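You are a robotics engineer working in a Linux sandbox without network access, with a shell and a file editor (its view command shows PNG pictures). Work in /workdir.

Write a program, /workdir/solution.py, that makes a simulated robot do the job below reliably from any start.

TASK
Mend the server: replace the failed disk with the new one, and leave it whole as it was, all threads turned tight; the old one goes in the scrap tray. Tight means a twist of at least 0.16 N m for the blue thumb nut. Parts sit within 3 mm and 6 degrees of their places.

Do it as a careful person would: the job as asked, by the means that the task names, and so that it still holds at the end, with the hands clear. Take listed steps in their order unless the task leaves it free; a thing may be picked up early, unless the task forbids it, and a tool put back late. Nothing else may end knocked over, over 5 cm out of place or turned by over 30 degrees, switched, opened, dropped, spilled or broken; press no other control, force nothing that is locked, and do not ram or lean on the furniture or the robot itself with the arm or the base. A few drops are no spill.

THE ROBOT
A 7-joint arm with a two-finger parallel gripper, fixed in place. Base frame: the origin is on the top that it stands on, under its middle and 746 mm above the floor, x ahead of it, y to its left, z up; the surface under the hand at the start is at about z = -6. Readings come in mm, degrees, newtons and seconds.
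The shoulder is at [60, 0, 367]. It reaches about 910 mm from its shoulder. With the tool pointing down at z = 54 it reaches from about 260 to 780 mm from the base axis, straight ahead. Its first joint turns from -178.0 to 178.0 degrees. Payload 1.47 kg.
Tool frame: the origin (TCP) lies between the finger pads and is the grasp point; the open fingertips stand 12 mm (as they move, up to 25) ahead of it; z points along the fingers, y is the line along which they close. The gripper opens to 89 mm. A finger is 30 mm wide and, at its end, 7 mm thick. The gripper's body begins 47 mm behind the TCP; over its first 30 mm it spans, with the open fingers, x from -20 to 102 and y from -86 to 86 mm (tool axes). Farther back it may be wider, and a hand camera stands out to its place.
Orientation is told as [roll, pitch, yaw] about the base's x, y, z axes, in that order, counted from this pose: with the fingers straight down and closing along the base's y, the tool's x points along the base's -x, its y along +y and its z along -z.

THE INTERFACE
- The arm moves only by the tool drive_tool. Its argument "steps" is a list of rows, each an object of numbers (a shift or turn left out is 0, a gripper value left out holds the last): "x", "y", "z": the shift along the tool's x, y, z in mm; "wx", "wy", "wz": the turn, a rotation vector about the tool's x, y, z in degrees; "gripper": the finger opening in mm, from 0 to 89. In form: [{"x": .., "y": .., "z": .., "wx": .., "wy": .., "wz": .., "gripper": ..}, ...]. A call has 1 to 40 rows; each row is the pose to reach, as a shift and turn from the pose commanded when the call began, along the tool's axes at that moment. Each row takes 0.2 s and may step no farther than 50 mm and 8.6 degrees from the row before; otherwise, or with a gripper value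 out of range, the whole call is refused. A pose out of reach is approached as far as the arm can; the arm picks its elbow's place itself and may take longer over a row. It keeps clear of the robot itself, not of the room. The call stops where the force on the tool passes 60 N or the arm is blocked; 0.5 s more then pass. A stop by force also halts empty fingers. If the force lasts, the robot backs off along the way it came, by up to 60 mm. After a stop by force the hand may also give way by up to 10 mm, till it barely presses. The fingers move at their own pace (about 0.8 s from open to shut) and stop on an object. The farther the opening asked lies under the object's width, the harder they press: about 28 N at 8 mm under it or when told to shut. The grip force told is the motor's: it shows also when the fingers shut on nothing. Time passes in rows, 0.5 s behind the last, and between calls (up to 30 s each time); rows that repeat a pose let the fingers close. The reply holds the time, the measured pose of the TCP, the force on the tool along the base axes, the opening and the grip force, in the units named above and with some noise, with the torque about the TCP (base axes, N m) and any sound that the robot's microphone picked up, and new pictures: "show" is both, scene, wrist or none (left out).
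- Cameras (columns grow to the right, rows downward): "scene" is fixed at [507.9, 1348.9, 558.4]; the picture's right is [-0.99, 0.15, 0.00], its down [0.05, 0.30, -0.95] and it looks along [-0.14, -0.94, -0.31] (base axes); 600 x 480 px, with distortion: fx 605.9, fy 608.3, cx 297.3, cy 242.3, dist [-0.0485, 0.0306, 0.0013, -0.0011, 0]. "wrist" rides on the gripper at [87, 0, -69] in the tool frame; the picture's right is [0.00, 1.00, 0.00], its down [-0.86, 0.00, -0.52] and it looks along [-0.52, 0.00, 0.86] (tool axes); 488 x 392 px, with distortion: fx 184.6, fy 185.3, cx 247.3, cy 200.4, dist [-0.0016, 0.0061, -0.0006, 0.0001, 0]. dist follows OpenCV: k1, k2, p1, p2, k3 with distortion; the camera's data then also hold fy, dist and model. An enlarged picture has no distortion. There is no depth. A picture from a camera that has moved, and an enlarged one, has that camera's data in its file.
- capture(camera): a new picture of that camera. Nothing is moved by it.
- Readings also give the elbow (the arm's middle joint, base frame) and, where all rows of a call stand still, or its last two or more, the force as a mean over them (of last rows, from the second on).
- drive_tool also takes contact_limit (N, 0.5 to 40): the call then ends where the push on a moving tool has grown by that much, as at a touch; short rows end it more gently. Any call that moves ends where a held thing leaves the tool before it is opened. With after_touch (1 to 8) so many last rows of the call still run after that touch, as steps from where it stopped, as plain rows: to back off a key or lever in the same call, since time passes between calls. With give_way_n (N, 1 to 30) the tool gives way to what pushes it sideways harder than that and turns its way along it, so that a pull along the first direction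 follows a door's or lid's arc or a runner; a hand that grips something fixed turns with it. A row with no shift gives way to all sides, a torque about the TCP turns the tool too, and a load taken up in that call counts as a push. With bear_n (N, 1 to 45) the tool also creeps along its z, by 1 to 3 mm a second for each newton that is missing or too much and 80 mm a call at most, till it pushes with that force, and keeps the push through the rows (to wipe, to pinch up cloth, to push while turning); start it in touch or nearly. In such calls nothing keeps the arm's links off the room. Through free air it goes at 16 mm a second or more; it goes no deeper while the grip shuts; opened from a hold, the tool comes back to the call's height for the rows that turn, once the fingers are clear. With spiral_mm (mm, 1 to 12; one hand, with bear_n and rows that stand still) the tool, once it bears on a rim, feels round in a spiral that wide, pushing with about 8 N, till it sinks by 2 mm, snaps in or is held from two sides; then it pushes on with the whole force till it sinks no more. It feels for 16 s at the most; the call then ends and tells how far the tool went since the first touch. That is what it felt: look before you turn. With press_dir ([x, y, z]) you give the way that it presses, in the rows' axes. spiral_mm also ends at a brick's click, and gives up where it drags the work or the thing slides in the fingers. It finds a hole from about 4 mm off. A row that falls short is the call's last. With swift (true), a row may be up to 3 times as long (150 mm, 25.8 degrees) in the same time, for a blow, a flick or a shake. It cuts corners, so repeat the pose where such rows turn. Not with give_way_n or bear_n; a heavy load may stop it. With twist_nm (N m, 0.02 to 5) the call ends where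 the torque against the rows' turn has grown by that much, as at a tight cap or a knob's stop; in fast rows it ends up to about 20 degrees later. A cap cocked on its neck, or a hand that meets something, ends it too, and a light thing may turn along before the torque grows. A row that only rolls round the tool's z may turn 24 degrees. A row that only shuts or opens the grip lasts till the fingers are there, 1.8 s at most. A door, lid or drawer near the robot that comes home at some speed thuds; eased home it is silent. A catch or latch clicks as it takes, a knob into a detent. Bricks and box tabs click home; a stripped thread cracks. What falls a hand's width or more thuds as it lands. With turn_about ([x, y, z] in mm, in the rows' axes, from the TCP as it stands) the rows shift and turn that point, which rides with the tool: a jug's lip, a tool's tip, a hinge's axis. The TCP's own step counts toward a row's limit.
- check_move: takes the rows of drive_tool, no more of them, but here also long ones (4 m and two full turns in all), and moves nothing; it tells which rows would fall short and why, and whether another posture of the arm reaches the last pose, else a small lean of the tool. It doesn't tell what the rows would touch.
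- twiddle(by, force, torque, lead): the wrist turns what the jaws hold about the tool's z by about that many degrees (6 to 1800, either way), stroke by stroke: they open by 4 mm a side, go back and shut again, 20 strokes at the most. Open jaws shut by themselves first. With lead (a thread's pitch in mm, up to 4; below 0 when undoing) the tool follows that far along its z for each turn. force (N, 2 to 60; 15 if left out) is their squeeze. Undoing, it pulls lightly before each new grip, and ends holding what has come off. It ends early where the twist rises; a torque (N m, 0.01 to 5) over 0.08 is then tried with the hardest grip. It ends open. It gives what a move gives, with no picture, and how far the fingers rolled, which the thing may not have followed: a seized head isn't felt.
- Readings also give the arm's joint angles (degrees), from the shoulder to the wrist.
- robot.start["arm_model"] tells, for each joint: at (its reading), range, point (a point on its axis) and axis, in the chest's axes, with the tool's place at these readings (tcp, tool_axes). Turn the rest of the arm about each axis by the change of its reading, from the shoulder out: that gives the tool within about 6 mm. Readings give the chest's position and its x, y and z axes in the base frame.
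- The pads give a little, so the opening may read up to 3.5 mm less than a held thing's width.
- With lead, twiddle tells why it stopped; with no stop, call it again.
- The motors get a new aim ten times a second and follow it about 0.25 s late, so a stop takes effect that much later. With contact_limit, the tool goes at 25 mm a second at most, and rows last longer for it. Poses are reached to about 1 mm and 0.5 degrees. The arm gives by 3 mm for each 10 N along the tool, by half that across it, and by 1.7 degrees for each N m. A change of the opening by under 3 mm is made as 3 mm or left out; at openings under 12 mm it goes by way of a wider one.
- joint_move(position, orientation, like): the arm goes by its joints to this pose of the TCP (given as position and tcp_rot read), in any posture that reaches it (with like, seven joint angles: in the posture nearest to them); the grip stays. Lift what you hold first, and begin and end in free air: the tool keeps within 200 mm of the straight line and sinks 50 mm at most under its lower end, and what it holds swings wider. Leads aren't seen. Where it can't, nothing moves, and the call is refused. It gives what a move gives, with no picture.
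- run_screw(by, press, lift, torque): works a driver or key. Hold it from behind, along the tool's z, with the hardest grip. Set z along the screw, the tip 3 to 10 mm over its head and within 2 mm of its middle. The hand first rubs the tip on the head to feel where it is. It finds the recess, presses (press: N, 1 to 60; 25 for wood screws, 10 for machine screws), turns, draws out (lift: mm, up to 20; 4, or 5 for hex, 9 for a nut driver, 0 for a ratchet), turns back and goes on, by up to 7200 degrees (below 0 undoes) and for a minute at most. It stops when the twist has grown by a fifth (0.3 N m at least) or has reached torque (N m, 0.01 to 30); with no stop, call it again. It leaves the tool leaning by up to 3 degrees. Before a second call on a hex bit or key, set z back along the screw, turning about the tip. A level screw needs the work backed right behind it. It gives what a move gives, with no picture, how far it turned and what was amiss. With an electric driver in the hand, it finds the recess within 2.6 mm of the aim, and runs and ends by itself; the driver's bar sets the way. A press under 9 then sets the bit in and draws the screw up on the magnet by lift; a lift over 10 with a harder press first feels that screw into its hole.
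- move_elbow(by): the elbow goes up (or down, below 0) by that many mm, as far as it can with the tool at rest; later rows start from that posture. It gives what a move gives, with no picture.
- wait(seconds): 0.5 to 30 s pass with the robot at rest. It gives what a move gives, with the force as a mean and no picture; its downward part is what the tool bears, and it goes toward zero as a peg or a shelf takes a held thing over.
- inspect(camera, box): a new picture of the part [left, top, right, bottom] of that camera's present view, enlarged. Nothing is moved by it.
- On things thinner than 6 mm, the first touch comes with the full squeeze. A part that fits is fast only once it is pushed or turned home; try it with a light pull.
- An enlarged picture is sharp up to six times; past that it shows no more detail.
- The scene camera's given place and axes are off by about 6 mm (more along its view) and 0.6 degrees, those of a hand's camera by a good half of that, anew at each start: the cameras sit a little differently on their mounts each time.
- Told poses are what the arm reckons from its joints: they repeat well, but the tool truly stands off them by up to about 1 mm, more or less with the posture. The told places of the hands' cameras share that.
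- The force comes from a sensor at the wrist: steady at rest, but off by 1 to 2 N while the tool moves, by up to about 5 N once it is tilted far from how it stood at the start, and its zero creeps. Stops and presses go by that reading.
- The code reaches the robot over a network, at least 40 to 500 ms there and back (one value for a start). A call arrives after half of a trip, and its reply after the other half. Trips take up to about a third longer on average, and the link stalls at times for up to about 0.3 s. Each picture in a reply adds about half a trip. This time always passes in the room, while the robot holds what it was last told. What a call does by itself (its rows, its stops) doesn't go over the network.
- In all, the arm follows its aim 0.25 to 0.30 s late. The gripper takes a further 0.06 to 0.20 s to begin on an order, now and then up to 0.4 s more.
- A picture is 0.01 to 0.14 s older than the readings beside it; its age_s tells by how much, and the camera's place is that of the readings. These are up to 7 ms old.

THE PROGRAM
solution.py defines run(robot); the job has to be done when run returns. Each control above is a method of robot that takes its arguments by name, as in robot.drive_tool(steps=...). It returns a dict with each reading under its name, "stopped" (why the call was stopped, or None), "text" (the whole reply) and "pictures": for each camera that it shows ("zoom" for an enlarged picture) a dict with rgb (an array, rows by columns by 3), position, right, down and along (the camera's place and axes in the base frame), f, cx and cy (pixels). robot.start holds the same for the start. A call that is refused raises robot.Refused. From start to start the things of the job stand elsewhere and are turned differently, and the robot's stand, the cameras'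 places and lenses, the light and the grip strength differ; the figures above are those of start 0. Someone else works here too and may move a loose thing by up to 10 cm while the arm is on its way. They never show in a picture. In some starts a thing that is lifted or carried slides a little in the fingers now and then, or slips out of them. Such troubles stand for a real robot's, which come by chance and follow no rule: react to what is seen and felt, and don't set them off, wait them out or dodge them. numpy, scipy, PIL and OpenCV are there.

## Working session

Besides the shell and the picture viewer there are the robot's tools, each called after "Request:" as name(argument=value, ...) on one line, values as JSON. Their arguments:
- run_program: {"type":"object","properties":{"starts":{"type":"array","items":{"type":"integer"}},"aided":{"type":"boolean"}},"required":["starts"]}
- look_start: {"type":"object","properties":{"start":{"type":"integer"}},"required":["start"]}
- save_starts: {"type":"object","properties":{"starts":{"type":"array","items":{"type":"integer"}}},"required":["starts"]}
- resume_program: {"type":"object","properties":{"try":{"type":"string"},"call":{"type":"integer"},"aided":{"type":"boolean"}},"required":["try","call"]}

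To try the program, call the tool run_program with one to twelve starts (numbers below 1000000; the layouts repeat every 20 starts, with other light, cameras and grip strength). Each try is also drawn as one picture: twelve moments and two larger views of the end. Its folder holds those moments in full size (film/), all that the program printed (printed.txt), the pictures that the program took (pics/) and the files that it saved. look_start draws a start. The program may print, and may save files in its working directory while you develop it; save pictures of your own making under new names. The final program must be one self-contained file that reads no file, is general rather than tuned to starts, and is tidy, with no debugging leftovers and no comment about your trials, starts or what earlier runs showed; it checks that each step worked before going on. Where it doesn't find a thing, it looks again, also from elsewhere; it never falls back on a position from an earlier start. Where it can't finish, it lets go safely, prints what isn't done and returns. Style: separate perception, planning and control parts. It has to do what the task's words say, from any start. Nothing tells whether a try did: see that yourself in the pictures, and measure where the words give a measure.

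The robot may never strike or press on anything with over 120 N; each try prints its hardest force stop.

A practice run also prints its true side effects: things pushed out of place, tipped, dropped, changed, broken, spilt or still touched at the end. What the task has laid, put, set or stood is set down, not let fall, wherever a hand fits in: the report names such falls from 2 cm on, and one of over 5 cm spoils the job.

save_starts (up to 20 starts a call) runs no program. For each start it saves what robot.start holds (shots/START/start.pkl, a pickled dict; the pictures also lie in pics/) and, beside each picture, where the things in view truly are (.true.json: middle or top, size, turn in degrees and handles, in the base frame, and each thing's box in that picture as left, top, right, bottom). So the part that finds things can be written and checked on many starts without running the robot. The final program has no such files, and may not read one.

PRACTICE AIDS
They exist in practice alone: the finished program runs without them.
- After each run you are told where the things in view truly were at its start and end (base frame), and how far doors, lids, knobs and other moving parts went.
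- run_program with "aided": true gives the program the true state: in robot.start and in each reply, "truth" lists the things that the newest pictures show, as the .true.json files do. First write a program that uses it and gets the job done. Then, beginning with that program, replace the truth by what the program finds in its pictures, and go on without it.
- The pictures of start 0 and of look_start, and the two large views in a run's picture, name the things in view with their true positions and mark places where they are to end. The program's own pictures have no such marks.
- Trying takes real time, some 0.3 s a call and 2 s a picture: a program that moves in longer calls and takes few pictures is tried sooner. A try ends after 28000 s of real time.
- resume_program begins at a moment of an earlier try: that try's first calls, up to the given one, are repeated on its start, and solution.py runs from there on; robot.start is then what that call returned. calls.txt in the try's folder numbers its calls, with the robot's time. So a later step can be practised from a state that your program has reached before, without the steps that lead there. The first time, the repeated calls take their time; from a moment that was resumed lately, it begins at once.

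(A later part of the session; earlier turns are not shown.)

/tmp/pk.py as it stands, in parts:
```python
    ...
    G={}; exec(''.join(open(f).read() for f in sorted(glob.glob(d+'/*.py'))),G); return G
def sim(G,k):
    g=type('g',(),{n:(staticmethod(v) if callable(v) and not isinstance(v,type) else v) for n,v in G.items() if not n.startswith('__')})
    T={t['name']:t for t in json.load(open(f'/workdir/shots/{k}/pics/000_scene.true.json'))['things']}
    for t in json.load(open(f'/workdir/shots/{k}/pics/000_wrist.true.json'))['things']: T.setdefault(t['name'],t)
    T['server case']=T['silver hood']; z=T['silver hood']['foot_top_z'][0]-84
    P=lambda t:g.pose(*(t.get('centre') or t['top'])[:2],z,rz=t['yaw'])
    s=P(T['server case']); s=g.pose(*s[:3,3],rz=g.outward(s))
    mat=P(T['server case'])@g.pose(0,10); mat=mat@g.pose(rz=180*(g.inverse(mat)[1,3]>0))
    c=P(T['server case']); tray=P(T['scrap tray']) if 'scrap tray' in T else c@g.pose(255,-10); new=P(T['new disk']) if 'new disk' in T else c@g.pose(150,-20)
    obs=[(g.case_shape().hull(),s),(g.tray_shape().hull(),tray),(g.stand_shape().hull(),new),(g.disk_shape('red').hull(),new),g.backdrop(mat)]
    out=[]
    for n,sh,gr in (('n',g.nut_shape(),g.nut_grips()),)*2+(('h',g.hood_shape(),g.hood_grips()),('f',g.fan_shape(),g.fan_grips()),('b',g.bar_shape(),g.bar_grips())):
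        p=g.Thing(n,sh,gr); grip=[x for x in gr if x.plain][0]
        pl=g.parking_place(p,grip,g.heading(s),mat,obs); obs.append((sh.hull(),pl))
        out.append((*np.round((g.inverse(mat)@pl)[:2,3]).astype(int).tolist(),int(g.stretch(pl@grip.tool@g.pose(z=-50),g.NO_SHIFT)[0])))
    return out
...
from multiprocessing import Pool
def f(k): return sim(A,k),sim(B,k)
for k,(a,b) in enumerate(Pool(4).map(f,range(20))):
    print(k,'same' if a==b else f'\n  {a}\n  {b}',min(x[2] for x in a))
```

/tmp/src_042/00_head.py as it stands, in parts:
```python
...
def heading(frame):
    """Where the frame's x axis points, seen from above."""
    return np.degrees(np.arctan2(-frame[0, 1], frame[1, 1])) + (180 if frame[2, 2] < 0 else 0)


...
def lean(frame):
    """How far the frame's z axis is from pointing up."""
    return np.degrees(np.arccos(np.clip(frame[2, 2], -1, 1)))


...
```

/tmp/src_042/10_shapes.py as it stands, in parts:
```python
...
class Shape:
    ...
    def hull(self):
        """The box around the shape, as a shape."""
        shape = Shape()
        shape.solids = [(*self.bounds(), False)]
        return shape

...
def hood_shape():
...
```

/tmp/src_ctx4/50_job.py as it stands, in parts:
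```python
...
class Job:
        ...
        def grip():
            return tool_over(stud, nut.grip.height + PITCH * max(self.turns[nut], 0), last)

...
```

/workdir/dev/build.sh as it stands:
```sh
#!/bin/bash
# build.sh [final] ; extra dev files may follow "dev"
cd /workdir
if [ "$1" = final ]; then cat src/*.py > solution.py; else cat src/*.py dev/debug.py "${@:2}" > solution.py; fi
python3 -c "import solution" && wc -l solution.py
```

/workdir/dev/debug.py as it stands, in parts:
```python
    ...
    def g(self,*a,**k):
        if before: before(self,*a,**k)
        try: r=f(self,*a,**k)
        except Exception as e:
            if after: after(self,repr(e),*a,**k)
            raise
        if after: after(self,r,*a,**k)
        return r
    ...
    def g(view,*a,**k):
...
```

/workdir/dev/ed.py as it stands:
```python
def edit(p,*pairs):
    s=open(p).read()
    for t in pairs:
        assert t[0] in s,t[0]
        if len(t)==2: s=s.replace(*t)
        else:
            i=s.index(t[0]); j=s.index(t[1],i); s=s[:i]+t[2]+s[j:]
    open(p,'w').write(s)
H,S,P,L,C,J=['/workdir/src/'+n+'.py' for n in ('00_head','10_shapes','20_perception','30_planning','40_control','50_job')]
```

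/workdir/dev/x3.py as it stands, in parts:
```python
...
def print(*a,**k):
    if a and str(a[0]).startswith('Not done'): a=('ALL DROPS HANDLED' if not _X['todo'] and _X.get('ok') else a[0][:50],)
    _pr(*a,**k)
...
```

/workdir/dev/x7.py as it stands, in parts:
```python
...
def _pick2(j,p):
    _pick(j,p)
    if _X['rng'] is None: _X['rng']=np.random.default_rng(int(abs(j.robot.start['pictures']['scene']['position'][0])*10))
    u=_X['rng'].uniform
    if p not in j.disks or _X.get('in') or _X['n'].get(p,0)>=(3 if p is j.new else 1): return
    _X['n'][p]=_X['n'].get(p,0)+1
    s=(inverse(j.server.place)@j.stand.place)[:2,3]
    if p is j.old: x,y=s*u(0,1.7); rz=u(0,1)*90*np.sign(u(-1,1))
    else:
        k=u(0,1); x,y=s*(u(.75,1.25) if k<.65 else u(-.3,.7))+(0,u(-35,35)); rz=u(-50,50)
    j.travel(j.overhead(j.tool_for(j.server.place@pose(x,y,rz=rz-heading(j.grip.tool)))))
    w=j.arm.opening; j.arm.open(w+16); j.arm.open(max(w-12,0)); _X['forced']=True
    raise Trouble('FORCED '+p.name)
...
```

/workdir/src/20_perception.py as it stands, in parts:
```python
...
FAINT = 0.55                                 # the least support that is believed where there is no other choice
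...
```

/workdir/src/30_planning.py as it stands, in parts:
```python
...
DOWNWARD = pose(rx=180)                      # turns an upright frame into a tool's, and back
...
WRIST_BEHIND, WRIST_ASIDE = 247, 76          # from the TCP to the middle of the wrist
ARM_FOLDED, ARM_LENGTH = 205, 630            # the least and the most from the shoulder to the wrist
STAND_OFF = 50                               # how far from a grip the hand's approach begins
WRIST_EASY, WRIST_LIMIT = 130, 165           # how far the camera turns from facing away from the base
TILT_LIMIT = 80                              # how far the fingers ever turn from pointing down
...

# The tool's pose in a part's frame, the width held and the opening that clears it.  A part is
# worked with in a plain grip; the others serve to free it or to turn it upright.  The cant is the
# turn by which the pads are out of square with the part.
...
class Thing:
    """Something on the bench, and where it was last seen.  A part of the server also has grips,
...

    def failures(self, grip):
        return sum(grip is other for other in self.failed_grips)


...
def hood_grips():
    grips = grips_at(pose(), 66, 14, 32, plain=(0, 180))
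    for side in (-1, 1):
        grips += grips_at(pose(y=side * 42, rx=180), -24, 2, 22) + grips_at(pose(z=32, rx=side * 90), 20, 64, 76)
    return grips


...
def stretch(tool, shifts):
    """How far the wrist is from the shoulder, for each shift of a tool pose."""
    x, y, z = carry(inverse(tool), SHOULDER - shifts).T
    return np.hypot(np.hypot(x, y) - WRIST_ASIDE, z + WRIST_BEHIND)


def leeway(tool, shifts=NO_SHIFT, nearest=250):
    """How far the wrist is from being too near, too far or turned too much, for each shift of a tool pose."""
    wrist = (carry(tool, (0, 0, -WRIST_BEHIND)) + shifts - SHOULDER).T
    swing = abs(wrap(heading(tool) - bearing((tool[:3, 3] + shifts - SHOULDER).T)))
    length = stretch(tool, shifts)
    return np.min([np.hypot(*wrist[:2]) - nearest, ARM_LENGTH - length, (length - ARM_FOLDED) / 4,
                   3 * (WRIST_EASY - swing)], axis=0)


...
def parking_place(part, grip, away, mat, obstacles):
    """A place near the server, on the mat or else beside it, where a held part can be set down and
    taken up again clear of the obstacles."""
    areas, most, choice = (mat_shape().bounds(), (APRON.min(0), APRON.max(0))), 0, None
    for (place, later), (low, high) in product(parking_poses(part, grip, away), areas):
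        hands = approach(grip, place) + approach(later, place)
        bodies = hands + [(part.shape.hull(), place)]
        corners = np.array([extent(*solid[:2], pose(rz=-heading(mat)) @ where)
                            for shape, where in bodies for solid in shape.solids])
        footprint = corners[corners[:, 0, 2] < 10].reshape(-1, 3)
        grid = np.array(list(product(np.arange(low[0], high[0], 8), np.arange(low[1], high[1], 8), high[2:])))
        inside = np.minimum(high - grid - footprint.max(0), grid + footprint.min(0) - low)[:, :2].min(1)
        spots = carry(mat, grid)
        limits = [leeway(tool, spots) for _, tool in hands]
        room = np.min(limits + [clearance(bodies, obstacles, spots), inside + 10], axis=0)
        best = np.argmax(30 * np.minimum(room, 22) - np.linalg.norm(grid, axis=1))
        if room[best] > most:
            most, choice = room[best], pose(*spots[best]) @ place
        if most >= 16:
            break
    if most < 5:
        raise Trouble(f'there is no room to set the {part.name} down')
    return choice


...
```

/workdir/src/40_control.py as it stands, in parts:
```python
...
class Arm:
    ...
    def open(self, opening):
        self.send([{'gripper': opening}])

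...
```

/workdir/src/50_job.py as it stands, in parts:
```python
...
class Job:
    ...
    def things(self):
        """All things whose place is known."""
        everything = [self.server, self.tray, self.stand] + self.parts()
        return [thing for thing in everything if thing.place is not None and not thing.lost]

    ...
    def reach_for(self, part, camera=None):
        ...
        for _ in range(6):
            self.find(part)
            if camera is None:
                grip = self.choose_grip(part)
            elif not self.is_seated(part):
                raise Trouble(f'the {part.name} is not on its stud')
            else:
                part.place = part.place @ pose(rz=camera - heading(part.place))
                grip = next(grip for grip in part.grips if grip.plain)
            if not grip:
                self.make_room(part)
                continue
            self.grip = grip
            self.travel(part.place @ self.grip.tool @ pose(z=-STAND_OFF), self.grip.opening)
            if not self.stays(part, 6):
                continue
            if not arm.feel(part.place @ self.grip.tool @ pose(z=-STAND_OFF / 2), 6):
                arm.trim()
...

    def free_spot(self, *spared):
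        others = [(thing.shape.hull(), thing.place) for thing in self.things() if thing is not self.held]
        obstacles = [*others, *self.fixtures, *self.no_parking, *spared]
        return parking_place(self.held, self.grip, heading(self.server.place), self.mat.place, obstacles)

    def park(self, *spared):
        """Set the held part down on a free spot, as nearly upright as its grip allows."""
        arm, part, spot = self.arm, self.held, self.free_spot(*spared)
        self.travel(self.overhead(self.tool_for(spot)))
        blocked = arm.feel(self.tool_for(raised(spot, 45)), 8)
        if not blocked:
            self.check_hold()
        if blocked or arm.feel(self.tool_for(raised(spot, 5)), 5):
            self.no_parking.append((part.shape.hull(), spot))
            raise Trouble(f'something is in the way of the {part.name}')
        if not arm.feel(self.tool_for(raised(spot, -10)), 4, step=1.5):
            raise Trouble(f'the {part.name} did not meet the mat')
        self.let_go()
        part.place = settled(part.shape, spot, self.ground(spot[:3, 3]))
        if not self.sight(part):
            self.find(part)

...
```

```bash
cd /workdir; python3 - <<'E'
s=open('/tmp/pk.py').read()
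s=s.replace("def sim(G,k):","def sim(G,k,fold=205):\n    G['ARM_FOLDED']=fold")
s=s.replace("pl=g.parking_place(p,grip,g.heading(s),mat,obs);","h=g.Thing('h',g.hood_shape(),g.hood_grips()); res=[(h.shape.hull(),g.parking_place(h,[x for x in h.grips if x.plain][0],g.heading(s),mat,obs)@np.diag([1,1,.1,1]))] if n=='n' else []\n        pl=g.parking_place(p,grip,g.heading(s),mat,obs+res);")
s=s.replace("return sim(A,k),sim(B,k)","return sim(B,k,190),sim(B,k,165)")
s=s.replace("print(k,'same' if a==b else f'\\n  {a}\\n  {b}',min(x[2] for x in a))","print(k,str(a).replace(' ',''),'' if a==b else '\\n  '+str(b).replace(' ',''))")
open('/tmp/pk.py','w').write(s)
E
python3 /tmp/pk.py 2>&1 | tail -50 | cut -c1-150
```

```text
0 [(-170,92,561),(142,100,282),(-178,-4,545),(0,-203,375),(-160,-195,530)] 
1 [(-290,68,280),(166,100,604),(-178,84,341),(0,-203,339),(160,-195,497)] 
  [(-210,-12,248),(-290,44,258),(-178,84,341),(0,-203,339),(-146,-100,237)]
2 [(-170,92,589),(142,100,330),(-178,-4,563),(0,-203,366),(-160,-195,524)] 
3 [(-170,92,582),(142,100,316),(-178,-4,561),(0,-203,372),(-160,-195,529)] 
4 [(166,100,575),(0,-187,364),(-178,84,270),(104,-203,468),(-56,-235,317)] 
  [(166,100,575),(0,-187,364),(-178,84,270),(-104,-203,264),(104,-195,467)]
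5 [(142,100,397),(-162,-100,552),(-178,-4,597),(0,-203,375),(-160,-195,534)] 
6 [(-170,92,563),(142,100,295),(-178,-4,542),(0,-203,358),(-160,-195,515)] 
7 [(166,100,590),(0,-187,356),(-178,84,300),(104,-203,459),(-56,-235,302)] 
  [(166,100,590),(-138,-100,234),(-178,84,300),(0,-203,356),(160,-195,515)]
8 [(166,92,584),(0,-187,356),(-178,84,297),(104,-203,460),(-56,-235,303)] 
  [(-138,-100,232),(166,92,584),(-178,84,297),(0,-203,356),(160,-195,515)]
9 [(-170,92,551),(142,100,351),(-178,-4,506),(-8,-203,279),(-168,-195,436)] 
  [(-170,92,551),(142,100,351),(-178,-4,506),(0,-203,271),(-160,-195,428)]
10 [(-170,92,594),(142,100,359),(-178,-4,559),(0,-203,341),(-160,-195,500)] 
11 [(-170,92,544),(-162,-100,452),(-178,-4,501),(-8,-203,281),(142,100,337)] 
  [(-170,92,544),(-162,-100,452),(-178,-4,501),(0,-203,273),(142,100,337)]
12 [(-170,92,578),(142,100,312),(-178,-4,556),(0,-203,369),(-160,-195,526)] 
13 [(-218,-12,280),(-290,12,280),(-178,84,383),(0,-203,315),(158,100,605)] 
  [(-218,-12,280),(-146,-100,247),(-178,84,383),(0,-203,315),(158,100,605)]
14 [(166,100,561),(214,100,606),(-170,84,261),(0,-203,357),(160,-195,514)] 
  [(166,100,561),(214,100,606),(-178,84,255),(0,-203,357),(160,-195,514)]
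15 [(-170,92,580),(-162,-100,531),(-178,-4,559),(0,-203,374),(142,100,311)] 
16 [(-170,92,566),(142,100,302),(-178,-4,544),(0,-203,356),(-160,-195,513)] 
17 [(-170,92,574),(-162,-100,480),(-178,-4,531),(0,-203,299),(142,100,363)] 
18 [(-170,92,561),(142,100,308),(-178,-4,533),(0,-203,334),(-160,-195,493)] 
19 [(-170,92,538),(-162,-100,456),(-178,-4,500),(0,-203,282),(142,100,315)] 
```

```bash
cd /workdir; python3 - <<'E'
exec(open('/workdir/dev/ed.py').read())
edit(L,("- np.linalg.norm(grid, axis=1))","- np.linalg.norm(grid - PARKING_AIM, axis=1))"),
 ("\n# The tool's pose in a part's frame","PARKING_AIM = (0, 60, 0)                     # parts are set down near this point of the mat, away from the bench's edge\n\n# The tool's pose in a part's frame"))
s=open('/tmp/pk.py').read()
s=s.replace("return sim(B,k,190),sim(B,k,165)","return sim(B,k,100),sim(B,k,150)")
open('/tmp/pk.py','w').write(s)
E
python3 /tmp/pk.py 2>&1 | tail -50 | cut -c1-150
```

```text
0 [(142,100,282),(-170,-36,535),(-178,60,558),(0,-203,375),(-226,-84,587)] 
1 [(-218,-12,243),(-146,-100,237),(-178,84,341),(0,-203,339),(166,100,604)] 
2 [(142,100,330),(-170,-36,549),(-178,60,583),(0,-203,366),(-226,-84,595)] 
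3 [(-170,-36,547),(142,100,316),(-178,60,578),(0,-203,372),(-226,-84,596)] 
4 [(-146,-100,220),(166,100,575),(-178,84,270),(0,-203,366),(-160,-195,209)] 
  [(166,100,575),(-146,-100,220),(-178,84,270),(0,-203,366),(160,-195,523)]
5 [(142,100,397),(-170,-76,567),(-178,20,607),(0,-203,375),(-160,-195,534)] 
6 [(142,100,295),(-170,-36,529),(-178,60,559),(0,-203,358),(-226,-84,579)] 
7 [(-218,-12,208),(-146,-100,226),(-178,84,300),(0,-203,356),(166,100,590)] 
  [(166,100,590),(-290,84,240),(-178,84,300),(0,-203,356),(-146,-100,226)]
8 [(-218,-12,205),(-146,-100,225),(-178,84,297),(0,-203,356),(166,100,588)] 
  [(-290,92,242),(166,92,584),(-178,84,297),(0,-203,356),(-146,-100,225)]
9 [(142,100,351),(-170,-36,485),(-178,60,539),(0,-203,271),(-226,-84,519)] 
10 [(-170,-36,542),(142,100,359),(-178,60,585),(0,-203,341),(-226,-84,582)] 
11 [(-170,-36,482),(142,100,337),(-178,60,532),(0,-203,273),(-226,-84,518)] 
12 [(-170,-36,543),(142,100,312),(-178,60,574),(0,-203,369),(-226,-84,592)] 
13 [(-218,-12,280),(-218,-76,224),(-178,84,383),(0,-203,315),(158,100,605)] 
  [(-218,-12,280),(-146,-100,247),(-178,84,383),(0,-203,315),(158,100,605)]
14 [(-146,-100,209),(166,100,561),(-178,84,255),(0,-203,357),(160,-195,514)] 
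  [(166,100,561),(-138,-100,217),(-178,84,255),(0,-203,357),(160,-195,514)]
15 [(-170,-36,547),(-226,-36,602),(-178,60,576),(0,-203,374),(142,100,311)] 
16 [(142,100,302),(-170,-36,530),(-178,60,562),(0,-203,356),(-226,-84,579)] 
17 [(-170,-36,511),(142,100,362),(-178,60,562),(0,-203,299),(-226,-84,546)] 
18 [(142,100,308),(-170,-36,518),(-178,60,555),(0,-203,334),(-226,-84,564)] 
19 [(-170,-36,482),(142,100,315),(-178,60,528),(0,-203,282),(-226,-84,522)] 
```

```bash
cd /workdir; python3 - <<'E'
exec(open('/workdir/dev/ed.py').read())
edit(L,("ARM_FOLDED, ARM_LENGTH = 205, 630            # the least and the most from the shoulder to the wrist\n",
        "ARM_LENGTH = 630                             # from the shoulder to the wrist, with the elbow still bent\n"
        "ARM_FOLDED = (150, 205)                      # the least of that, with the tool upright and with it tilted\n"),
 ("    length = stretch(tool, shifts)\n","    length, folded = stretch(tool, shifts), np.interp(lean(tool @ DOWNWARD), (0, 15), ARM_FOLDED)\n"),
 ("(length - ARM_FOLDED) / 4","(length - folded) / 4"),
 ("PARKING_AIM = (0, 60, 0)                     # parts are set down near this point of the mat, away from the bench's edge",
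  "PARKING_AIM = (0, 60, 0)                     # parts go near this point of the mat, far from the bench's edge"),
 ("    def failures(self, grip):","    def plain_grip(self):\n        return next(grip for grip in self.grips if grip.plain)\n\n    def failures(self, grip):"))
edit(J,("                grip = next(grip for grip in part.grips if grip.plain)\n","                grip = part.plain_grip()\n"),
 ("    def free_spot(self, *spared):\n","    def park(",
'''    def free_spot(self, *spared):
        """Where to set the held part down.  The bulky hood has the first choice."""
        hood, away, mat = self.hood, heading(self.server.place), self.mat.place
        others = [(thing.shape.hull(), thing.place) for thing in self.things() if thing is not self.held]
        obstacles = [*others, *self.fixtures, *self.no_parking, *spared]
        if hood.mounted:
            kept = parking_place(hood, hood.plain_grip(), away, mat, obstacles)
            obstacles.append((hood.shape.hull(), kept @ np.diag([1, 1, 0.1, 1])))
        return parking_place(self.held, self.grip, away, mat, obstacles)

'''))
E
dev/build.sh; python3 - <<'E'
import re
for r in ('109',):
    L=open(f'/workdir/runs/044_start{r}/log.txt').read().split('\n')
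    i=[k for k,l in enumerate(L) if 'v106' in l][0]
    for l in L[i-3:i+14]:
        if 'locate' in l or '> ' in l: print(re.sub(' +',' ',l)[:130])
E
```

```text
2245 solution.py
 807.3 > find first thumb nut
 809.5 send 7 {'z': -161.1} -> [170.6 -5.7 213.1 -30.2 179.7] F [-0.3, -0.3, -0.2] Tz 0.01 g 33.6 j -18 27 -12 99 7 54 -2 
 811.4 send 6 {'x': -10.1, 'y': -1.4, 'wz': -30.1} -> [162.8 1.1 213.2 -0.3 179.6] F [-0.4, -0.7, -0.4] Tz 0.02 g 33.6 j -22 25 -7
 811.4 locate_among v106 first thumb nut sup 0.02 at [164.1 4.7 -0. -0.1 0.2] d [ 0.66 5.27 -0. -0. -0. 0. ] 0.2s
 811.4 > hunt first thumb nut
 811.4 > look_round first thumb nut
 813.5 send 6 {'z': -108.5} -> [163.1 2.1 322.2 -0.4 179.5] F [-0.3, -0.3, -0.7] Tz 0.02 g 33.6 j -22 19 -8 93 2 68 -29 
 815.2 send 5 {'x': 65.9, 'y': -40.2, 'z': -9.1, 'wx': -0.7, 'wy': 3.4, 'wz': 22.0} -> [229.2 42.2 329.9 -22.4 176.4] F [-0.2, -0.
 817.2 send 6 {'x': -189.4, 'y': -4.1, 'z': -11.3, 'wy': 27.2, 'wz': -0.5} -> [ 54.8 117.8 329.4 -21.8 149.3] F [-0.5, -0.5, -0.8]
 819.6 send 8 {'x': 90.6, 'y': 214.0, 'z': 53.6, 'wx': -7.2, 'wy': -23.3, 'wz': 21.1} -> [ 74.4 -120.5 331.4 -43.6 172.6] F [-0.1,
 819.6 locate_anywhere v107 first thumb nut sup 0.92 at [ 109.8 40.8 8.1 -177.5 174.4] 17.9s
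 819.6 > look_round first thumb nut
 839.9 send 7 {'x': -40.3, 'y': -230.0, 'z': -4.9, 'wx': 1.4, 'wy': -7.1, 'wz': -23.6} -> [204.3 74.1 329.8 -20. 179.4] F [-0.2, -
 842.1 send 7 {'x': -220.8, 'y': -6.9, 'z': 0.8, 'wy': 30.3, 'wz': -1.1} -> [ -0.8 156.7 329.5 -19.3 149.6] F [-0.3, -0.3, -0.5] T
 844.6 send 8 {'x': 86.9, 'y': 216.3, 'z': 50.4, 'wx': -8.1, 'wy': -23.1, 'wz': 24.3} -> [ 23.4 -81.2 331.4 -44.6 173. ] F [-0.3, 
 844.6 locate_anywhere v110 first thumb nut sup 0.97 at [110.2 41.5 6.1 44.8 1.1] 10.8s
 857.8 send 8 {'x': -39.2, 'y': -150.1, 'z': 113.9, 'wx': 2.6, 'wy': -6.3, 'wz': -44.3} -> [110.5 44.3 212.2 0.1 179.5] F [-0.2, -
```

Request:
run_program(starts=[104,98,100,102,105,110,111,114,121,124,127,128])

```text
start 104: the program ran to its end; ended at 1193 s after 533 calls; force stops 0; side effects: none; picture: runs/045_start104/film.png
truly, at the start (base frame, mm): silver hood middle [401.0, -303.0, 128.0], turned -59.0 degrees; new disk middle [462.0, -442.0, 57.0], turned -59.0 degrees; blue thumb nut middle [371.0, -254.0, 159.0], turned -59.0 degrees; blue thumb nut middle [431.0, -353.0, 159.0], turned -59.0 degrees; scrap tray top [525.0, -526.0, 7.0], turned -59.0 degrees; server leaflet middle [638.0, -137.0, 130.0], turned -53.0 degrees; server case middle [401.0, -303.0, 83.0], turned -59.0 degrees
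truly, at the end (base frame, mm): silver hood middle [401.0, -303.0, 127.0], turned -59.0 degrees; blue thumb nut middle [371.0, -254.0, 159.0], turned 101.0 degrees; blue thumb nut middle [431.0, -353.0, 159.0], turned 94.0 degrees; failed disk middle [520.0, -529.0, 11.0], turned -141.0 degrees; scrap tray top [525.0, -526.0, 7.0], turned -59.0 degrees; server case middle [401.0, -303.0, 83.0], turned -59.0 degrees; small green work tray middle [410.0, -298.0, 14.0], turned -59.0 degrees; server leaflet middle [638.0, -137.0, 130.0], turned -53.0 degrees; scrap tray middle [525.0, -526.0, 18.0], turned -59.0 degrees
The server is mended.
t 1192.4

start 98: the program ran to its end; ended at 982 s after 587 calls; force stops 0; side effects: none; picture: runs/045_start98/film.png
truly, at the start (base frame, mm): silver hood middle [230.0, -405.0, 129.0], turned 135.0 degrees; new disk middle [139.0, -284.0, 58.0], turned 135.0 degrees; blue thumb nut middle [271.0, -446.0, 161.0], turned -167.0 degrees; blue thumb nut middle [190.0, -363.0, 161.0], turned -111.0 degrees; scrap tray top [59.0, -216.0, 8.0], turned 135.0 degrees; server case middle [230.0, -405.0, 84.0], turned 135.0 degrees; small green work tray middle [223.0, -412.0, 15.0], turned 135.0 degrees; scrap tray middle [59.0, -216.0, 19.0], turned 135.0 degrees
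truly, at the end (base frame, mm): silver hood middle [231.0, -404.0, 128.0], turned 134.0 degrees; blue thumb nut middle [271.0, -445.0, 160.0], turned 81.0 degrees; blue thumb nut middle [190.0, -362.0, 160.0], turned 100.0 degrees; failed disk middle [53.0, -224.0, 12.0], turned -125.0 degrees; scrap tray top [59.0, -216.0, 8.0], turned 135.0 degrees; server case middle [231.0, -404.0, 84.0], turned 135.0 degrees; small green work tray middle [223.0, -412.0, 15.0], turned 135.0 degrees; server leaflet middle [21.0, -616.0, 131.0], turned 141.0 degrees; scrap tray middle [59.0, -216.0, 19.0], turned 135.0 degrees
Trouble: stopped in row 5: the held thing left the tool.
The server is mended.
t 981.9

start 100: the program ran to its end; ended at 942 s after 562 calls; force stops 0; side effects: none; picture: runs/045_start100/film.png
truly, at the start (base frame, mm): silver hood middle [389.0, 300.0, 124.0], turned -126.0 degrees; new disk middle [284.0, 191.0, 54.0], turned -126.0 degrees; blue thumb nut middle [423.0, 347.0, 157.0], turned 155.0 degrees; blue thumb nut middle [354.0, 253.0, 156.0], turned -91.0 degrees; scrap tray top [230.0, 100.0, 4.0], turned -126.0 degrees; server case middle [389.0, 300.0, 80.0], turned -126.0 degrees; small green work tray middle [397.0, 294.0, 11.0], turned -126.0 degrees
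truly, at the end (base frame, mm): silver hood middle [388.0, 301.0, 124.0], turned -126.0 degrees; blue thumb nut middle [422.0, 348.0, 155.0], turned 13.0 degrees; blue thumb nut middle [354.0, 254.0, 155.0], turned 133.0 degrees; failed disk middle [236.0, 97.0, 7.0], turned -58.0 degrees; scrap tray top [230.0, 100.0, 4.0], turned -126.0 degrees; server case middle [388.0, 301.0, 80.0], turned -126.0 degrees; small green work tray middle [397.0, 294.0, 11.0], turned -126.0 degrees; server leaflet middle [617.0, 139.0, 126.0], turned -128.0 degrees; scrap tray middle [230.0, 100.0, 15.0], turned -126.0 degrees
The server is mended.
t 941.9

start 102: the program ran to its end; ended at 1308 s after 622 calls; force stops 0; side effects: none; picture: runs/045_start102/film.png
truly, at the start (base frame, mm): silver hood middle [501.0, -157.0, 130.0], turned -179.0 degrees; new disk middle [351.0, -139.0, 59.0], turned -179.0 degrees; blue thumb nut middle [559.0, -157.0, 162.0], turned 2.0 degrees; blue thumb nut middle [443.0, -158.0, 162.0], turned -99.0 degrees; scrap tray top [246.0, -150.0, 9.0], turned -179.0 degrees; scrap tray middle [246.0, -150.0, 20.0], turned -179.0 degrees; server leaflet middle [565.0, -434.0, 132.0], turned -176.0 degrees
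truly, at the end (base frame, mm): silver hood middle [501.0, -155.0, 129.0], turned -179.0 degrees; blue thumb nut middle [559.0, -156.0, 161.0], turned 67.0 degrees; blue thumb nut middle [443.0, -157.0, 161.0], turned 150.0 degrees; failed disk middle [247.0, -156.0, 13.0], turned -107.0 degrees; scrap tray top [246.0, -149.0, 9.0], turned -179.0 degrees; server case middle [501.0, -156.0, 85.0], turned -179.0 degrees; small green work tray middle [501.0, -167.0, 16.0], turned -179.0 degrees; server leaflet middle [565.0, -434.0, 132.0], turned -176.0 degrees; scrap tray middle [246.0, -149.0, 20.0], turned -179.0 degrees
Trouble: the fingers are 12 mm apart, not 24.
The server is mended.
t 1308.2

start 105: the program ran to its end; ended at 991 s after 559 calls; force stops 0; side effects: none; picture: runs/045_start105/film.png
truly, at the start (base frame, mm): silver hood middle [538.0, -179.0, 125.0], turned -171.0 degrees; new disk middle [387.0, -182.0, 54.0], turned -171.0 degrees; blue thumb nut middle [595.0, -170.0, 157.0], turned -110.0 degrees; blue thumb nut middle [481.0, -188.0, 157.0], turned 46.0 degrees; scrap tray top [285.0, -208.0, 4.0], turned -171.0 degrees; scrap tray middle [285.0, -208.0, 15.0], turned -171.0 degrees
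truly, at the end (base frame, mm): silver hood middle [539.0, -178.0, 124.0], turned -171.0 degrees; blue thumb nut middle [596.0, -170.0, 156.0], turned 45.0 degrees; blue thumb nut middle [481.0, -188.0, 156.0], turned -110.0 degrees; failed disk middle [285.0, -216.0, 8.0], turned -99.0 degrees; scrap tray top [284.0, -208.0, 4.0], turned -171.0 degrees; server case middle [538.0, -179.0, 80.0], turned -171.0 degrees; small green work tray middle [540.0, -189.0, 11.0], turned -171.0 degrees; server leaflet middle [653.0, -469.0, 127.0], turned -176.0 degrees; scrap tray middle [284.0, -208.0, 15.0], turned -171.0 degrees
The server is mended.
t 991.4

start 110: the program ran to its end; ended at 1475 s after 781 calls; force stops 0; side effects: none; picture: runs/045_start110/film.png
truly, at the start (base frame, mm): silver hood middle [497.0, -176.0, 124.0], turned -173.0 degrees; new disk middle [346.0, -174.0, 53.0], turned -173.0 degrees; blue thumb nut middle [555.0, -169.0, 155.0], turned -173.0 degrees; blue thumb nut middle [440.0, -183.0, 156.0], turned 119.0 degrees; scrap tray top [243.0, -197.0, 3.0], turned -173.0 degrees; scrap tray middle [243.0, -197.0, 14.0], turned -173.0 degrees; server leaflet middle [439.0, -465.0, 126.0], turned -169.0 degrees; server case middle [497.0, -176.0, 79.0], turned -173.0 degrees; small green work tray middle [499.0, -186.0, 10.0], turned -173.0 degrees
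truly, at the end (base frame, mm): silver hood middle [498.0, -176.0, 124.0], turned -173.0 degrees; blue thumb nut middle [555.0, -169.0, 155.0], turned -124.0 degrees; blue thumb nut middle [440.0, -183.0, 155.0], turned 147.0 degrees; failed disk middle [245.0, -204.0, 7.0], turned -87.0 degrees; scrap tray top [243.0, -197.0, 3.0], turned -173.0 degrees; server case middle [498.0, -176.0, 79.0], turned -173.0 degrees; small green work tray middle [499.0, -186.0, 10.0], turned -173.0 degrees; server leaflet middle [439.0, -465.0, 126.0], turned -169.0 degrees; scrap tray middle [243.0, -197.0, 14.0], turned -173.0 degrees
Trouble: stopped in row 9: the held thing left the tool.
Trouble: stopped in row 26: the held thing left the tool.
Trouble: stopped in row 4: the held thing left the tool.
Trouble: it found no way there; nothing moved.
Trouble: stopped in row 7: the held thing left the tool.
The server is mended.
t 1474.5

start 111: the program ran to its end; ended at 1089 s after 561 calls; force stops 0; side effects: none; picture: runs/045_start111/film.png
truly, at the start (base frame, mm): silver hood middle [416.0, -225.0, 123.0], turned -176.0 degrees; new disk middle [265.0, -216.0, 52.0], turned -176.0 degrees; blue thumb nut middle [474.0, -221.0, 154.0], turned -176.0 degrees; blue thumb nut middle [358.0, -230.0, 154.0], turned -176.0 degrees; server case middle [416.0, -225.0, 78.0], turned -176.0 degrees; small green work tray middle [417.0, -235.0, 9.0], turned -176.0 degrees
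truly, at the end (base frame, mm): silver hood middle [416.0, -224.0, 122.0], turned -175.0 degrees; blue thumb nut middle [474.0, -220.0, 154.0], turned -127.0 degrees; blue thumb nut middle [358.0, -229.0, 154.0], turned -66.0 degrees; failed disk middle [162.0, -242.0, 6.0], turned -108.0 degrees; scrap tray top [161.0, -234.0, 2.0], turned -176.0 degrees; server case middle [416.0, -224.0, 78.0], turned -176.0 degrees; small green work tray middle [417.0, -235.0, 9.0], turned -176.0 degrees; server leaflet middle [463.0, -531.0, 125.0], turned -171.0 degrees; scrap tray middle [161.0, -234.0, 13.0], turned -176.0 degrees
The server is mended.
t 1089.1

start 114: the program ran to its end; ended at 962 s after 547 calls; force stops 0; side effects: none; picture: runs/045_start114/film.png
truly, at the start (base frame, mm): silver hood middle [304.0, 370.0, 125.0], turned 40.0 degrees; new disk middle [431.0, 451.0, 55.0], turned 40.0 degrees; blue thumb nut middle [259.0, 333.0, 157.0], turned 74.0 degrees; blue thumb nut middle [348.0, 408.0, 158.0], turned 31.0 degrees; scrap tray top [505.0, 527.0, 5.0], turned 40.0 degrees; server case middle [304.0, 370.0, 81.0], turned 40.0 degrees; server leaflet middle [158.0, 597.0, 127.0], turned 39.0 degrees; small green work tray middle [297.0, 378.0, 12.0], turned 40.0 degrees
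truly, at the end (base frame, mm): silver hood middle [304.0, 370.0, 125.0], turned 40.0 degrees; blue thumb nut middle [259.0, 332.0, 156.0], turned 107.0 degrees; blue thumb nut middle [348.0, 407.0, 156.0], turned -93.0 degrees; failed disk middle [510.0, 523.0, 8.0], turned -36.0 degrees; scrap tray top [505.0, 527.0, 5.0], turned 40.0 degrees; server case middle [304.0, 370.0, 81.0], turned 40.0 degrees; small green work tray middle [297.0, 378.0, 12.0], turned 40.0 degrees; server leaflet middle [158.0, 597.0, 127.0], turned 39.0 degrees; scrap tray middle [505.0, 527.0, 16.0], turned 40.0 degrees
The server is mended.
t 961.8

start 121: the program ran to its end; ended at 987 s after 537 calls; force stops 0; side effects: none; picture: runs/045_start121/film.png
truly, at the start (base frame, mm): silver hood middle [400.0, -339.0, 122.0], turned -77.0 degrees; new disk middle [415.0, -489.0, 52.0], turned -77.0 degrees; blue thumb nut middle [386.0, -282.0, 153.0], turned -77.0 degrees; blue thumb nut middle [413.0, -395.0, 153.0], turned -77.0 degrees; scrap tray top [449.0, -589.0, 2.0], turned -77.0 degrees
truly, at the end (base frame, mm): silver hood middle [400.0, -338.0, 122.0], turned -77.0 degrees; blue thumb nut middle [386.0, -282.0, 153.0], turned 2.0 degrees; blue thumb nut middle [412.0, -395.0, 153.0], turned -175.0 degrees; failed disk middle [444.0, -591.0, 5.0], turned -158.0 degrees; scrap tray top [449.0, -589.0, 2.0], turned -77.0 degrees; server case middle [399.0, -338.0, 78.0], turned -77.0 degrees; small green work tray middle [410.0, -336.0, 9.0], turned -77.0 degrees; server leaflet middle [668.0, -217.0, 124.0], turned -81.0 degrees; scrap tray middle [449.0, -589.0, 13.0], turned -77.0 degrees
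The server is mended.
t 987.1

start 124: the program ran to its end; ended at 1103 s after 563 calls; force stops 0; side effects: none; picture: runs/045_start124/film.png
truly, at the start (base frame, mm): silver hood middle [401.0, -303.0, 128.0], turned -59.0 degrees; new disk middle [462.0, -442.0, 57.0], turned -59.0 degrees; blue thumb nut middle [371.0, -254.0, 159.0], turned -59.0 degrees; blue thumb nut middle [431.0, -353.0, 159.0], turned -59.0 degrees; scrap tray top [525.0, -526.0, 7.0], turned -59.0 degrees; server case middle [401.0, -303.0, 83.0], turned -59.0 degrees
truly, at the end (base frame, mm): silver hood middle [400.0, -303.0, 127.0], turned -58.0 degrees; blue thumb nut middle [370.0, -253.0, 159.0], turned 90.0 degrees; blue thumb nut middle [430.0, -352.0, 159.0], turned 100.0 degrees; failed disk middle [520.0, -528.0, 11.0], turned -132.0 degrees; scrap tray top [525.0, -526.0, 7.0], turned -59.0 degrees; server case middle [400.0, -303.0, 83.0], turned -59.0 degrees; small green work tray middle [410.0, -298.0, 14.0], turned -59.0 degrees; server leaflet middle [638.0, -137.0, 130.0], turned -53.0 degrees; scrap tray middle [525.0, -526.0, 18.0], turned -59.0 degrees
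The server is mended.
t 1102.8

start 127: the program ran to its end; ended at 959 s after 557 calls; force stops 0; side effects: none; picture: runs/045_start127/film.png
truly, at the start (base frame, mm): silver hood middle [304.0, -399.0, 126.0], turned -82.0 degrees; new disk middle [306.0, -551.0, 56.0], turned -82.0 degrees; blue thumb nut middle [296.0, -342.0, 158.0], turned -39.0 degrees; blue thumb nut middle [312.0, -457.0, 159.0], turned -106.0 degrees; scrap tray top [331.0, -653.0, 6.0], turned -82.0 degrees; server case middle [304.0, -399.0, 82.0], turned -82.0 degrees; small green work tray middle [314.0, -398.0, 13.0], turned -82.0 degrees
truly, at the end (base frame, mm): silver hood middle [304.0, -398.0, 126.0], turned -82.0 degrees; blue thumb nut middle [295.0, -341.0, 157.0], turned -27.0 degrees; blue thumb nut middle [311.0, -456.0, 157.0], turned -119.0 degrees; failed disk middle [323.0, -653.0, 9.0], turned -164.0 degrees; scrap tray top [331.0, -653.0, 6.0], turned -82.0 degrees; server case middle [303.0, -399.0, 82.0], turned -82.0 degrees; small green work tray middle [314.0, -397.0, 13.0], turned -82.0 degrees; scrap tray middle [331.0, -653.0, 17.0], turned -82.0 degrees; server leaflet middle [628.0, -433.0, 128.0], turned -79.0 degrees
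The server is mended.
t 958.8

start 128: the program ran to its end; ended at 1078 s after 598 calls; force stops 0; side effects: none; picture: runs/045_start128/film.png
truly, at the start (base frame, mm): silver hood middle [436.0, -275.0, 127.0], turned -59.0 degrees; new disk middle [495.0, -414.0, 56.0], turned -59.0 degrees; blue thumb nut middle [406.0, -225.0, 158.0], turned -59.0 degrees; blue thumb nut middle [465.0, -325.0, 158.0], turned -59.0 degrees; scrap tray top [557.0, -499.0, 6.0], turned -59.0 degrees
truly, at the end (base frame, mm): silver hood middle [436.0, -275.0, 126.0], turned -59.0 degrees; blue thumb nut middle [406.0, -225.0, 158.0], turned 122.0 degrees; blue thumb nut middle [465.0, -325.0, 158.0], turned 109.0 degrees; failed disk middle [550.0, -506.0, 10.0], turned -133.0 degrees; scrap tray top [557.0, -499.0, 6.0], turned -59.0 degrees; server case middle [435.0, -275.0, 82.0], turned -59.0 degrees; small green work tray middle [444.0, -270.0, 13.0], turned -59.0 degrees; server leaflet middle [654.0, -43.0, 129.0], turned -61.0 degrees; scrap tray middle [557.0, -499.0, 17.0], turned -59.0 degrees
Trouble: stopped in row 5: the held thing left the tool.
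The server is mended.
t 1077.8
```

```bash
cd /workdir; rm -rf /tmp/src_045; cp -r src /tmp/src_045; python3 dev/sum.py 045 | cut -c1-200 | sed 's/v8:scrap =0...//; s/ | snd pop:fai snap:new//'; n=$(grep -n "12 mm apart" runs/045_start102/log.txt | head -1 | cut -d: -f1); sed -n "$((n-16)),$((n+22))p" runs/045_start102/log.txt | grep -v " > \|!!" | sed 's/  */ /g; s/ j .* STOP/ STOP/; s/ j [-0-9 ]*//' | cut -c1-150 | head -24
```

```text
== 045_start98 untwist 2 wig new di fan de
   tq 7:[20,28,30] 10:[26,42,32] | weak  | slide v27:hood[0,0,-3,0,0,0]
    L291 379.9s  lift Trouble('stopped in row 5: the held thing left the tool') (failed)
== 045_start100 untwist 3 wig first 
   tq 6:[28,41,37] 14:[23,30,36] 3:[36,42,31] | weak  
== 045_start102 untwist 5 wig
   tq 8:[28,27,32] 9:[11,24,35] | weak  v108:first =0.06 | slide v84:hood[0,0,-5,0,0,0]
    L644 972.9s  grasp Trouble('the fingers are 12 mm apart, not 24') (first )
== 045_start104 untwist 2 wig
   tq 11:[33,34,33] 5:[28,33,36] | weak  
== 045_start105 untwist 3 wig second
   tq 13:[7,-3,35] 9:[27,30,48] | weak  
== 045_start110 untwist 8 wig clamp  | snd thud:fan pop:fai snap:new thud:sec
   tq 11:[30,32,33] 4:[30,29,30] | weak v101:second=0.18 v102:second=0.01 v109:second=0.07 v129:second=0.00 v130:second=0.77 | slide v62:failed[-4,0,0,0,3,0]
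    L227 332.8s  park Trouble('stopped in row 9: the held thing left the tool') (fan de)
    L668 916.5s  park Trouble('stopped in row 26: the held thing left the tool') (second)
    L713 1000.1s  park Trouble('stopped in row 4: the held thing left the tool') (second)
    L805 1144.2s  park Trouble('stopped in row 7: the held thing left the tool') (second)
== 045_start111 untwist 6 wig
   tq 11:[30,36,37] 8:[15,3,29] | weak  
== 045_start114 untwist 3 wig clamp  second first 
   tq 12:[34,28,27] 9:[5,25,38] | weak  
== 045_start121 untwist 6 wig new di clamp  fan de hood second first 
   tq 10:[25,33,34] 4:[29,32,35] | weak  | slide v68:clamp[0,0,-4,0,0,0]
== 045_start124 untwist 8 wig
   tq 10:[30,28,32] 5:[27,38,42] | weak  
== 045_start127 untwist 6 wig
   tq 14:[19,27,30] 7:[26,24,33] | weak  
== 045_start128 untwist 6 wig second thud:fan
   tq 9:[25,32,45] 8:[35,34,36] | weak  
    L444 586.2s  lower_into Trouble('stopped in row 5: the held thing left the tool') (fan de)
 953.8 send 8 {'x': 246.7, 'y': -25.5, 'z': 5.4} -> [164. 26.2 213.2 0. 179.9] F [0.2, -0.2, 0.6] Tz -0.03 g 33.3
 953.8 locate_among v103 first thumb nut sup 0.98 at [163.9 25.6 0.1 -0.2 0.3] d [-0.32 0.93 0.04 0.01 0.01 -0. ] 0.1s
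 953.8 check every row is in reach
 953.8 GRIP first thumb nut w24.5 plain at [ 0. 0. 26.] z [ 0. -0. -1.] x [1. 0. 0.] [163.9 25.6 0.1 -0.2 0.3]
 961.6 send 28 {'x': -0.3, 'y': -0.9, 'z': 136.1} {'contact_limit': 8} -> [163.9 25.7 77. 0. 179.8] F [0.2, -0.3, 0.5] Tz -0.02 g 33.3
 961.6 locate_among v104 first thumb nut sup 1.00 at [164.2 25.1 -0.1 -0.2 0.2] d [ 0.29 -0.49 -0.22 0.01 -0.01 0. ] 0.1s
 964.5 send 6 {'y': 0.5, 'z': 25.2} {'contact_limit': 6} -> [164.6 25.9 51.3 0. 179.8] F [0.0, -0.4, 0.3] Tz -0.02 g 33.3
 965.6 send 1 {'x': -0.4, 'y': 0.5} -> [164.5 25.6 51.5 0. 179.8] F [0.2, -0.1, 0.3] Tz -0.03 g 33.3
 966.8 send 1 {'x': -0.3} -> [163.5 24.5 51.5 -0.5 179.4] F [0.2, -0.1, 0.6] Tz -0.02 g 33.3
 967.9 send 1 {'x': 0.4, 'y': -0.6} -> [164.6 25.1 51.9 -0.4 179.8] F [0.4, 0.0, 0.7] Tz -0.02 g 33.3
 967.9 locate_among v105 first thumb nut sup 1.00 at [164.2 24.9 -0.4 -0.2 0.3] d [ 0.01 -0.17 -0.27 0. -0.01 0. ] 0.1s
 971.3 send 9 {'z': 25.3} {'contact_limit': 5} -> [163.9 25.4 26.4 -0.5 179.8] F [0.4, 0.1, 0.7] Tz -0.02 g 33.3
 972.9 send 1 {'gripper': 12.5} -> [163.9 25.4 26.4 -0.5 179.8] F [0.3, 0.1, 0.9] Tz -0.02 g 12.3
 976.1 send 1 {'gripper': 20.3} -> [163.9 25.4 26.4 -0.5 179.8] F [0.3, 0.1, 0.8] Tz -0.02 g 20.4
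 978.3 send 6 {'z': -30.0} {'contact_limit': 10} -> [164.4 25.1 55.8 -0.5 179.8] F [0.3, 0.2, 0.3] Tz -0.03 g 20.4
 980.6 send 7 {'z': -156.6} -> [164.3 25.6 213.3 -0.5 179.8] F [0.0, 0.0, 0.4] Tz -0.03 g 20.4
 982.8 send 6 {'x': -163.9, 'y': 25.8, 'z': -32.0} -> [ -0.3 0.7 244.6 0. 179.5] F [-0.2, 0.1, 0.4] Tz -0.03 g 20.4
 982.8 locate_among v106 hood sup 0.98 at [ 0. 0.1 83.8 0. 0. ] d [ 0.02 0.07 -0.19 0. 0.02 0.04] 0.4s
 985.5 send 4 {'x': -82.6, 'y': 0.5, 'z': 26.2} -> [-83. -0. 218.3 -0. 179.8] F [0.4, 0.1, 0.5] Tz -0.02 g 20.4
 985.5 locate v107 stud sup 0.96 at [-58.1 -0.7 -0. 0. 0. ] d [-0.07 -0.7 -0. 0. -0. 0. ] 0.0s
 988.7 send 8 {'x': 246.7, 'y': -25.5, 'z': 5.3} -> [164. 25.3 213. -0. 179.7] F [0.5, 0.0, 0.0] Tz -0.02 g 33.3
 988.7 locate_among v108 first thumb nut sup 0.06 at [168.6 14.8 -0.1 -0.3 0.3] d [ 4.42 -9.89 0. 0. -0. -0. ] 0.3s
 991.8 send 6 {'z': -110.0} -> [163.4 25.3 323.2 -0. 179.6] F [0.4, 0.1, 0.6] Tz -0.02 g 33.3
 993.7 send 4 {'x': 3.7, 'y': -62.6, 'z': -7.7, 'wx': -0.7, 'wy': 10.4, 'wz': 7.2} -> [166.8 88.7 330.5 -7.1 169.4] F [0.3, 0.1, 0.4] Tz -0.03 g 88.5
```

```bash
cd /workdir
python3 - <<'E'
s=open('/workdir/dev/x7.py').read()
s=s.replace("(3 if p is j.new else 1)","(2 if p is j.new else 1)").replace("left=3","left=2")
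s+='''
import builtins as _b
_seen=[]
def print(*a):
    t=' '.join(map(str,a))[:64].replace('Trouble: ','')
    if 'FORCED' in t: _seen.clear(); t='F'+t[6:10]
    if t not in _seen: _seen.append(t); _b.print(t,end=' | ')
'''
open('/workdir/dev/x7.py','w').write(s)
E
dev/build.sh dev dev/x7.py
```

```text
2283 solution.py
```

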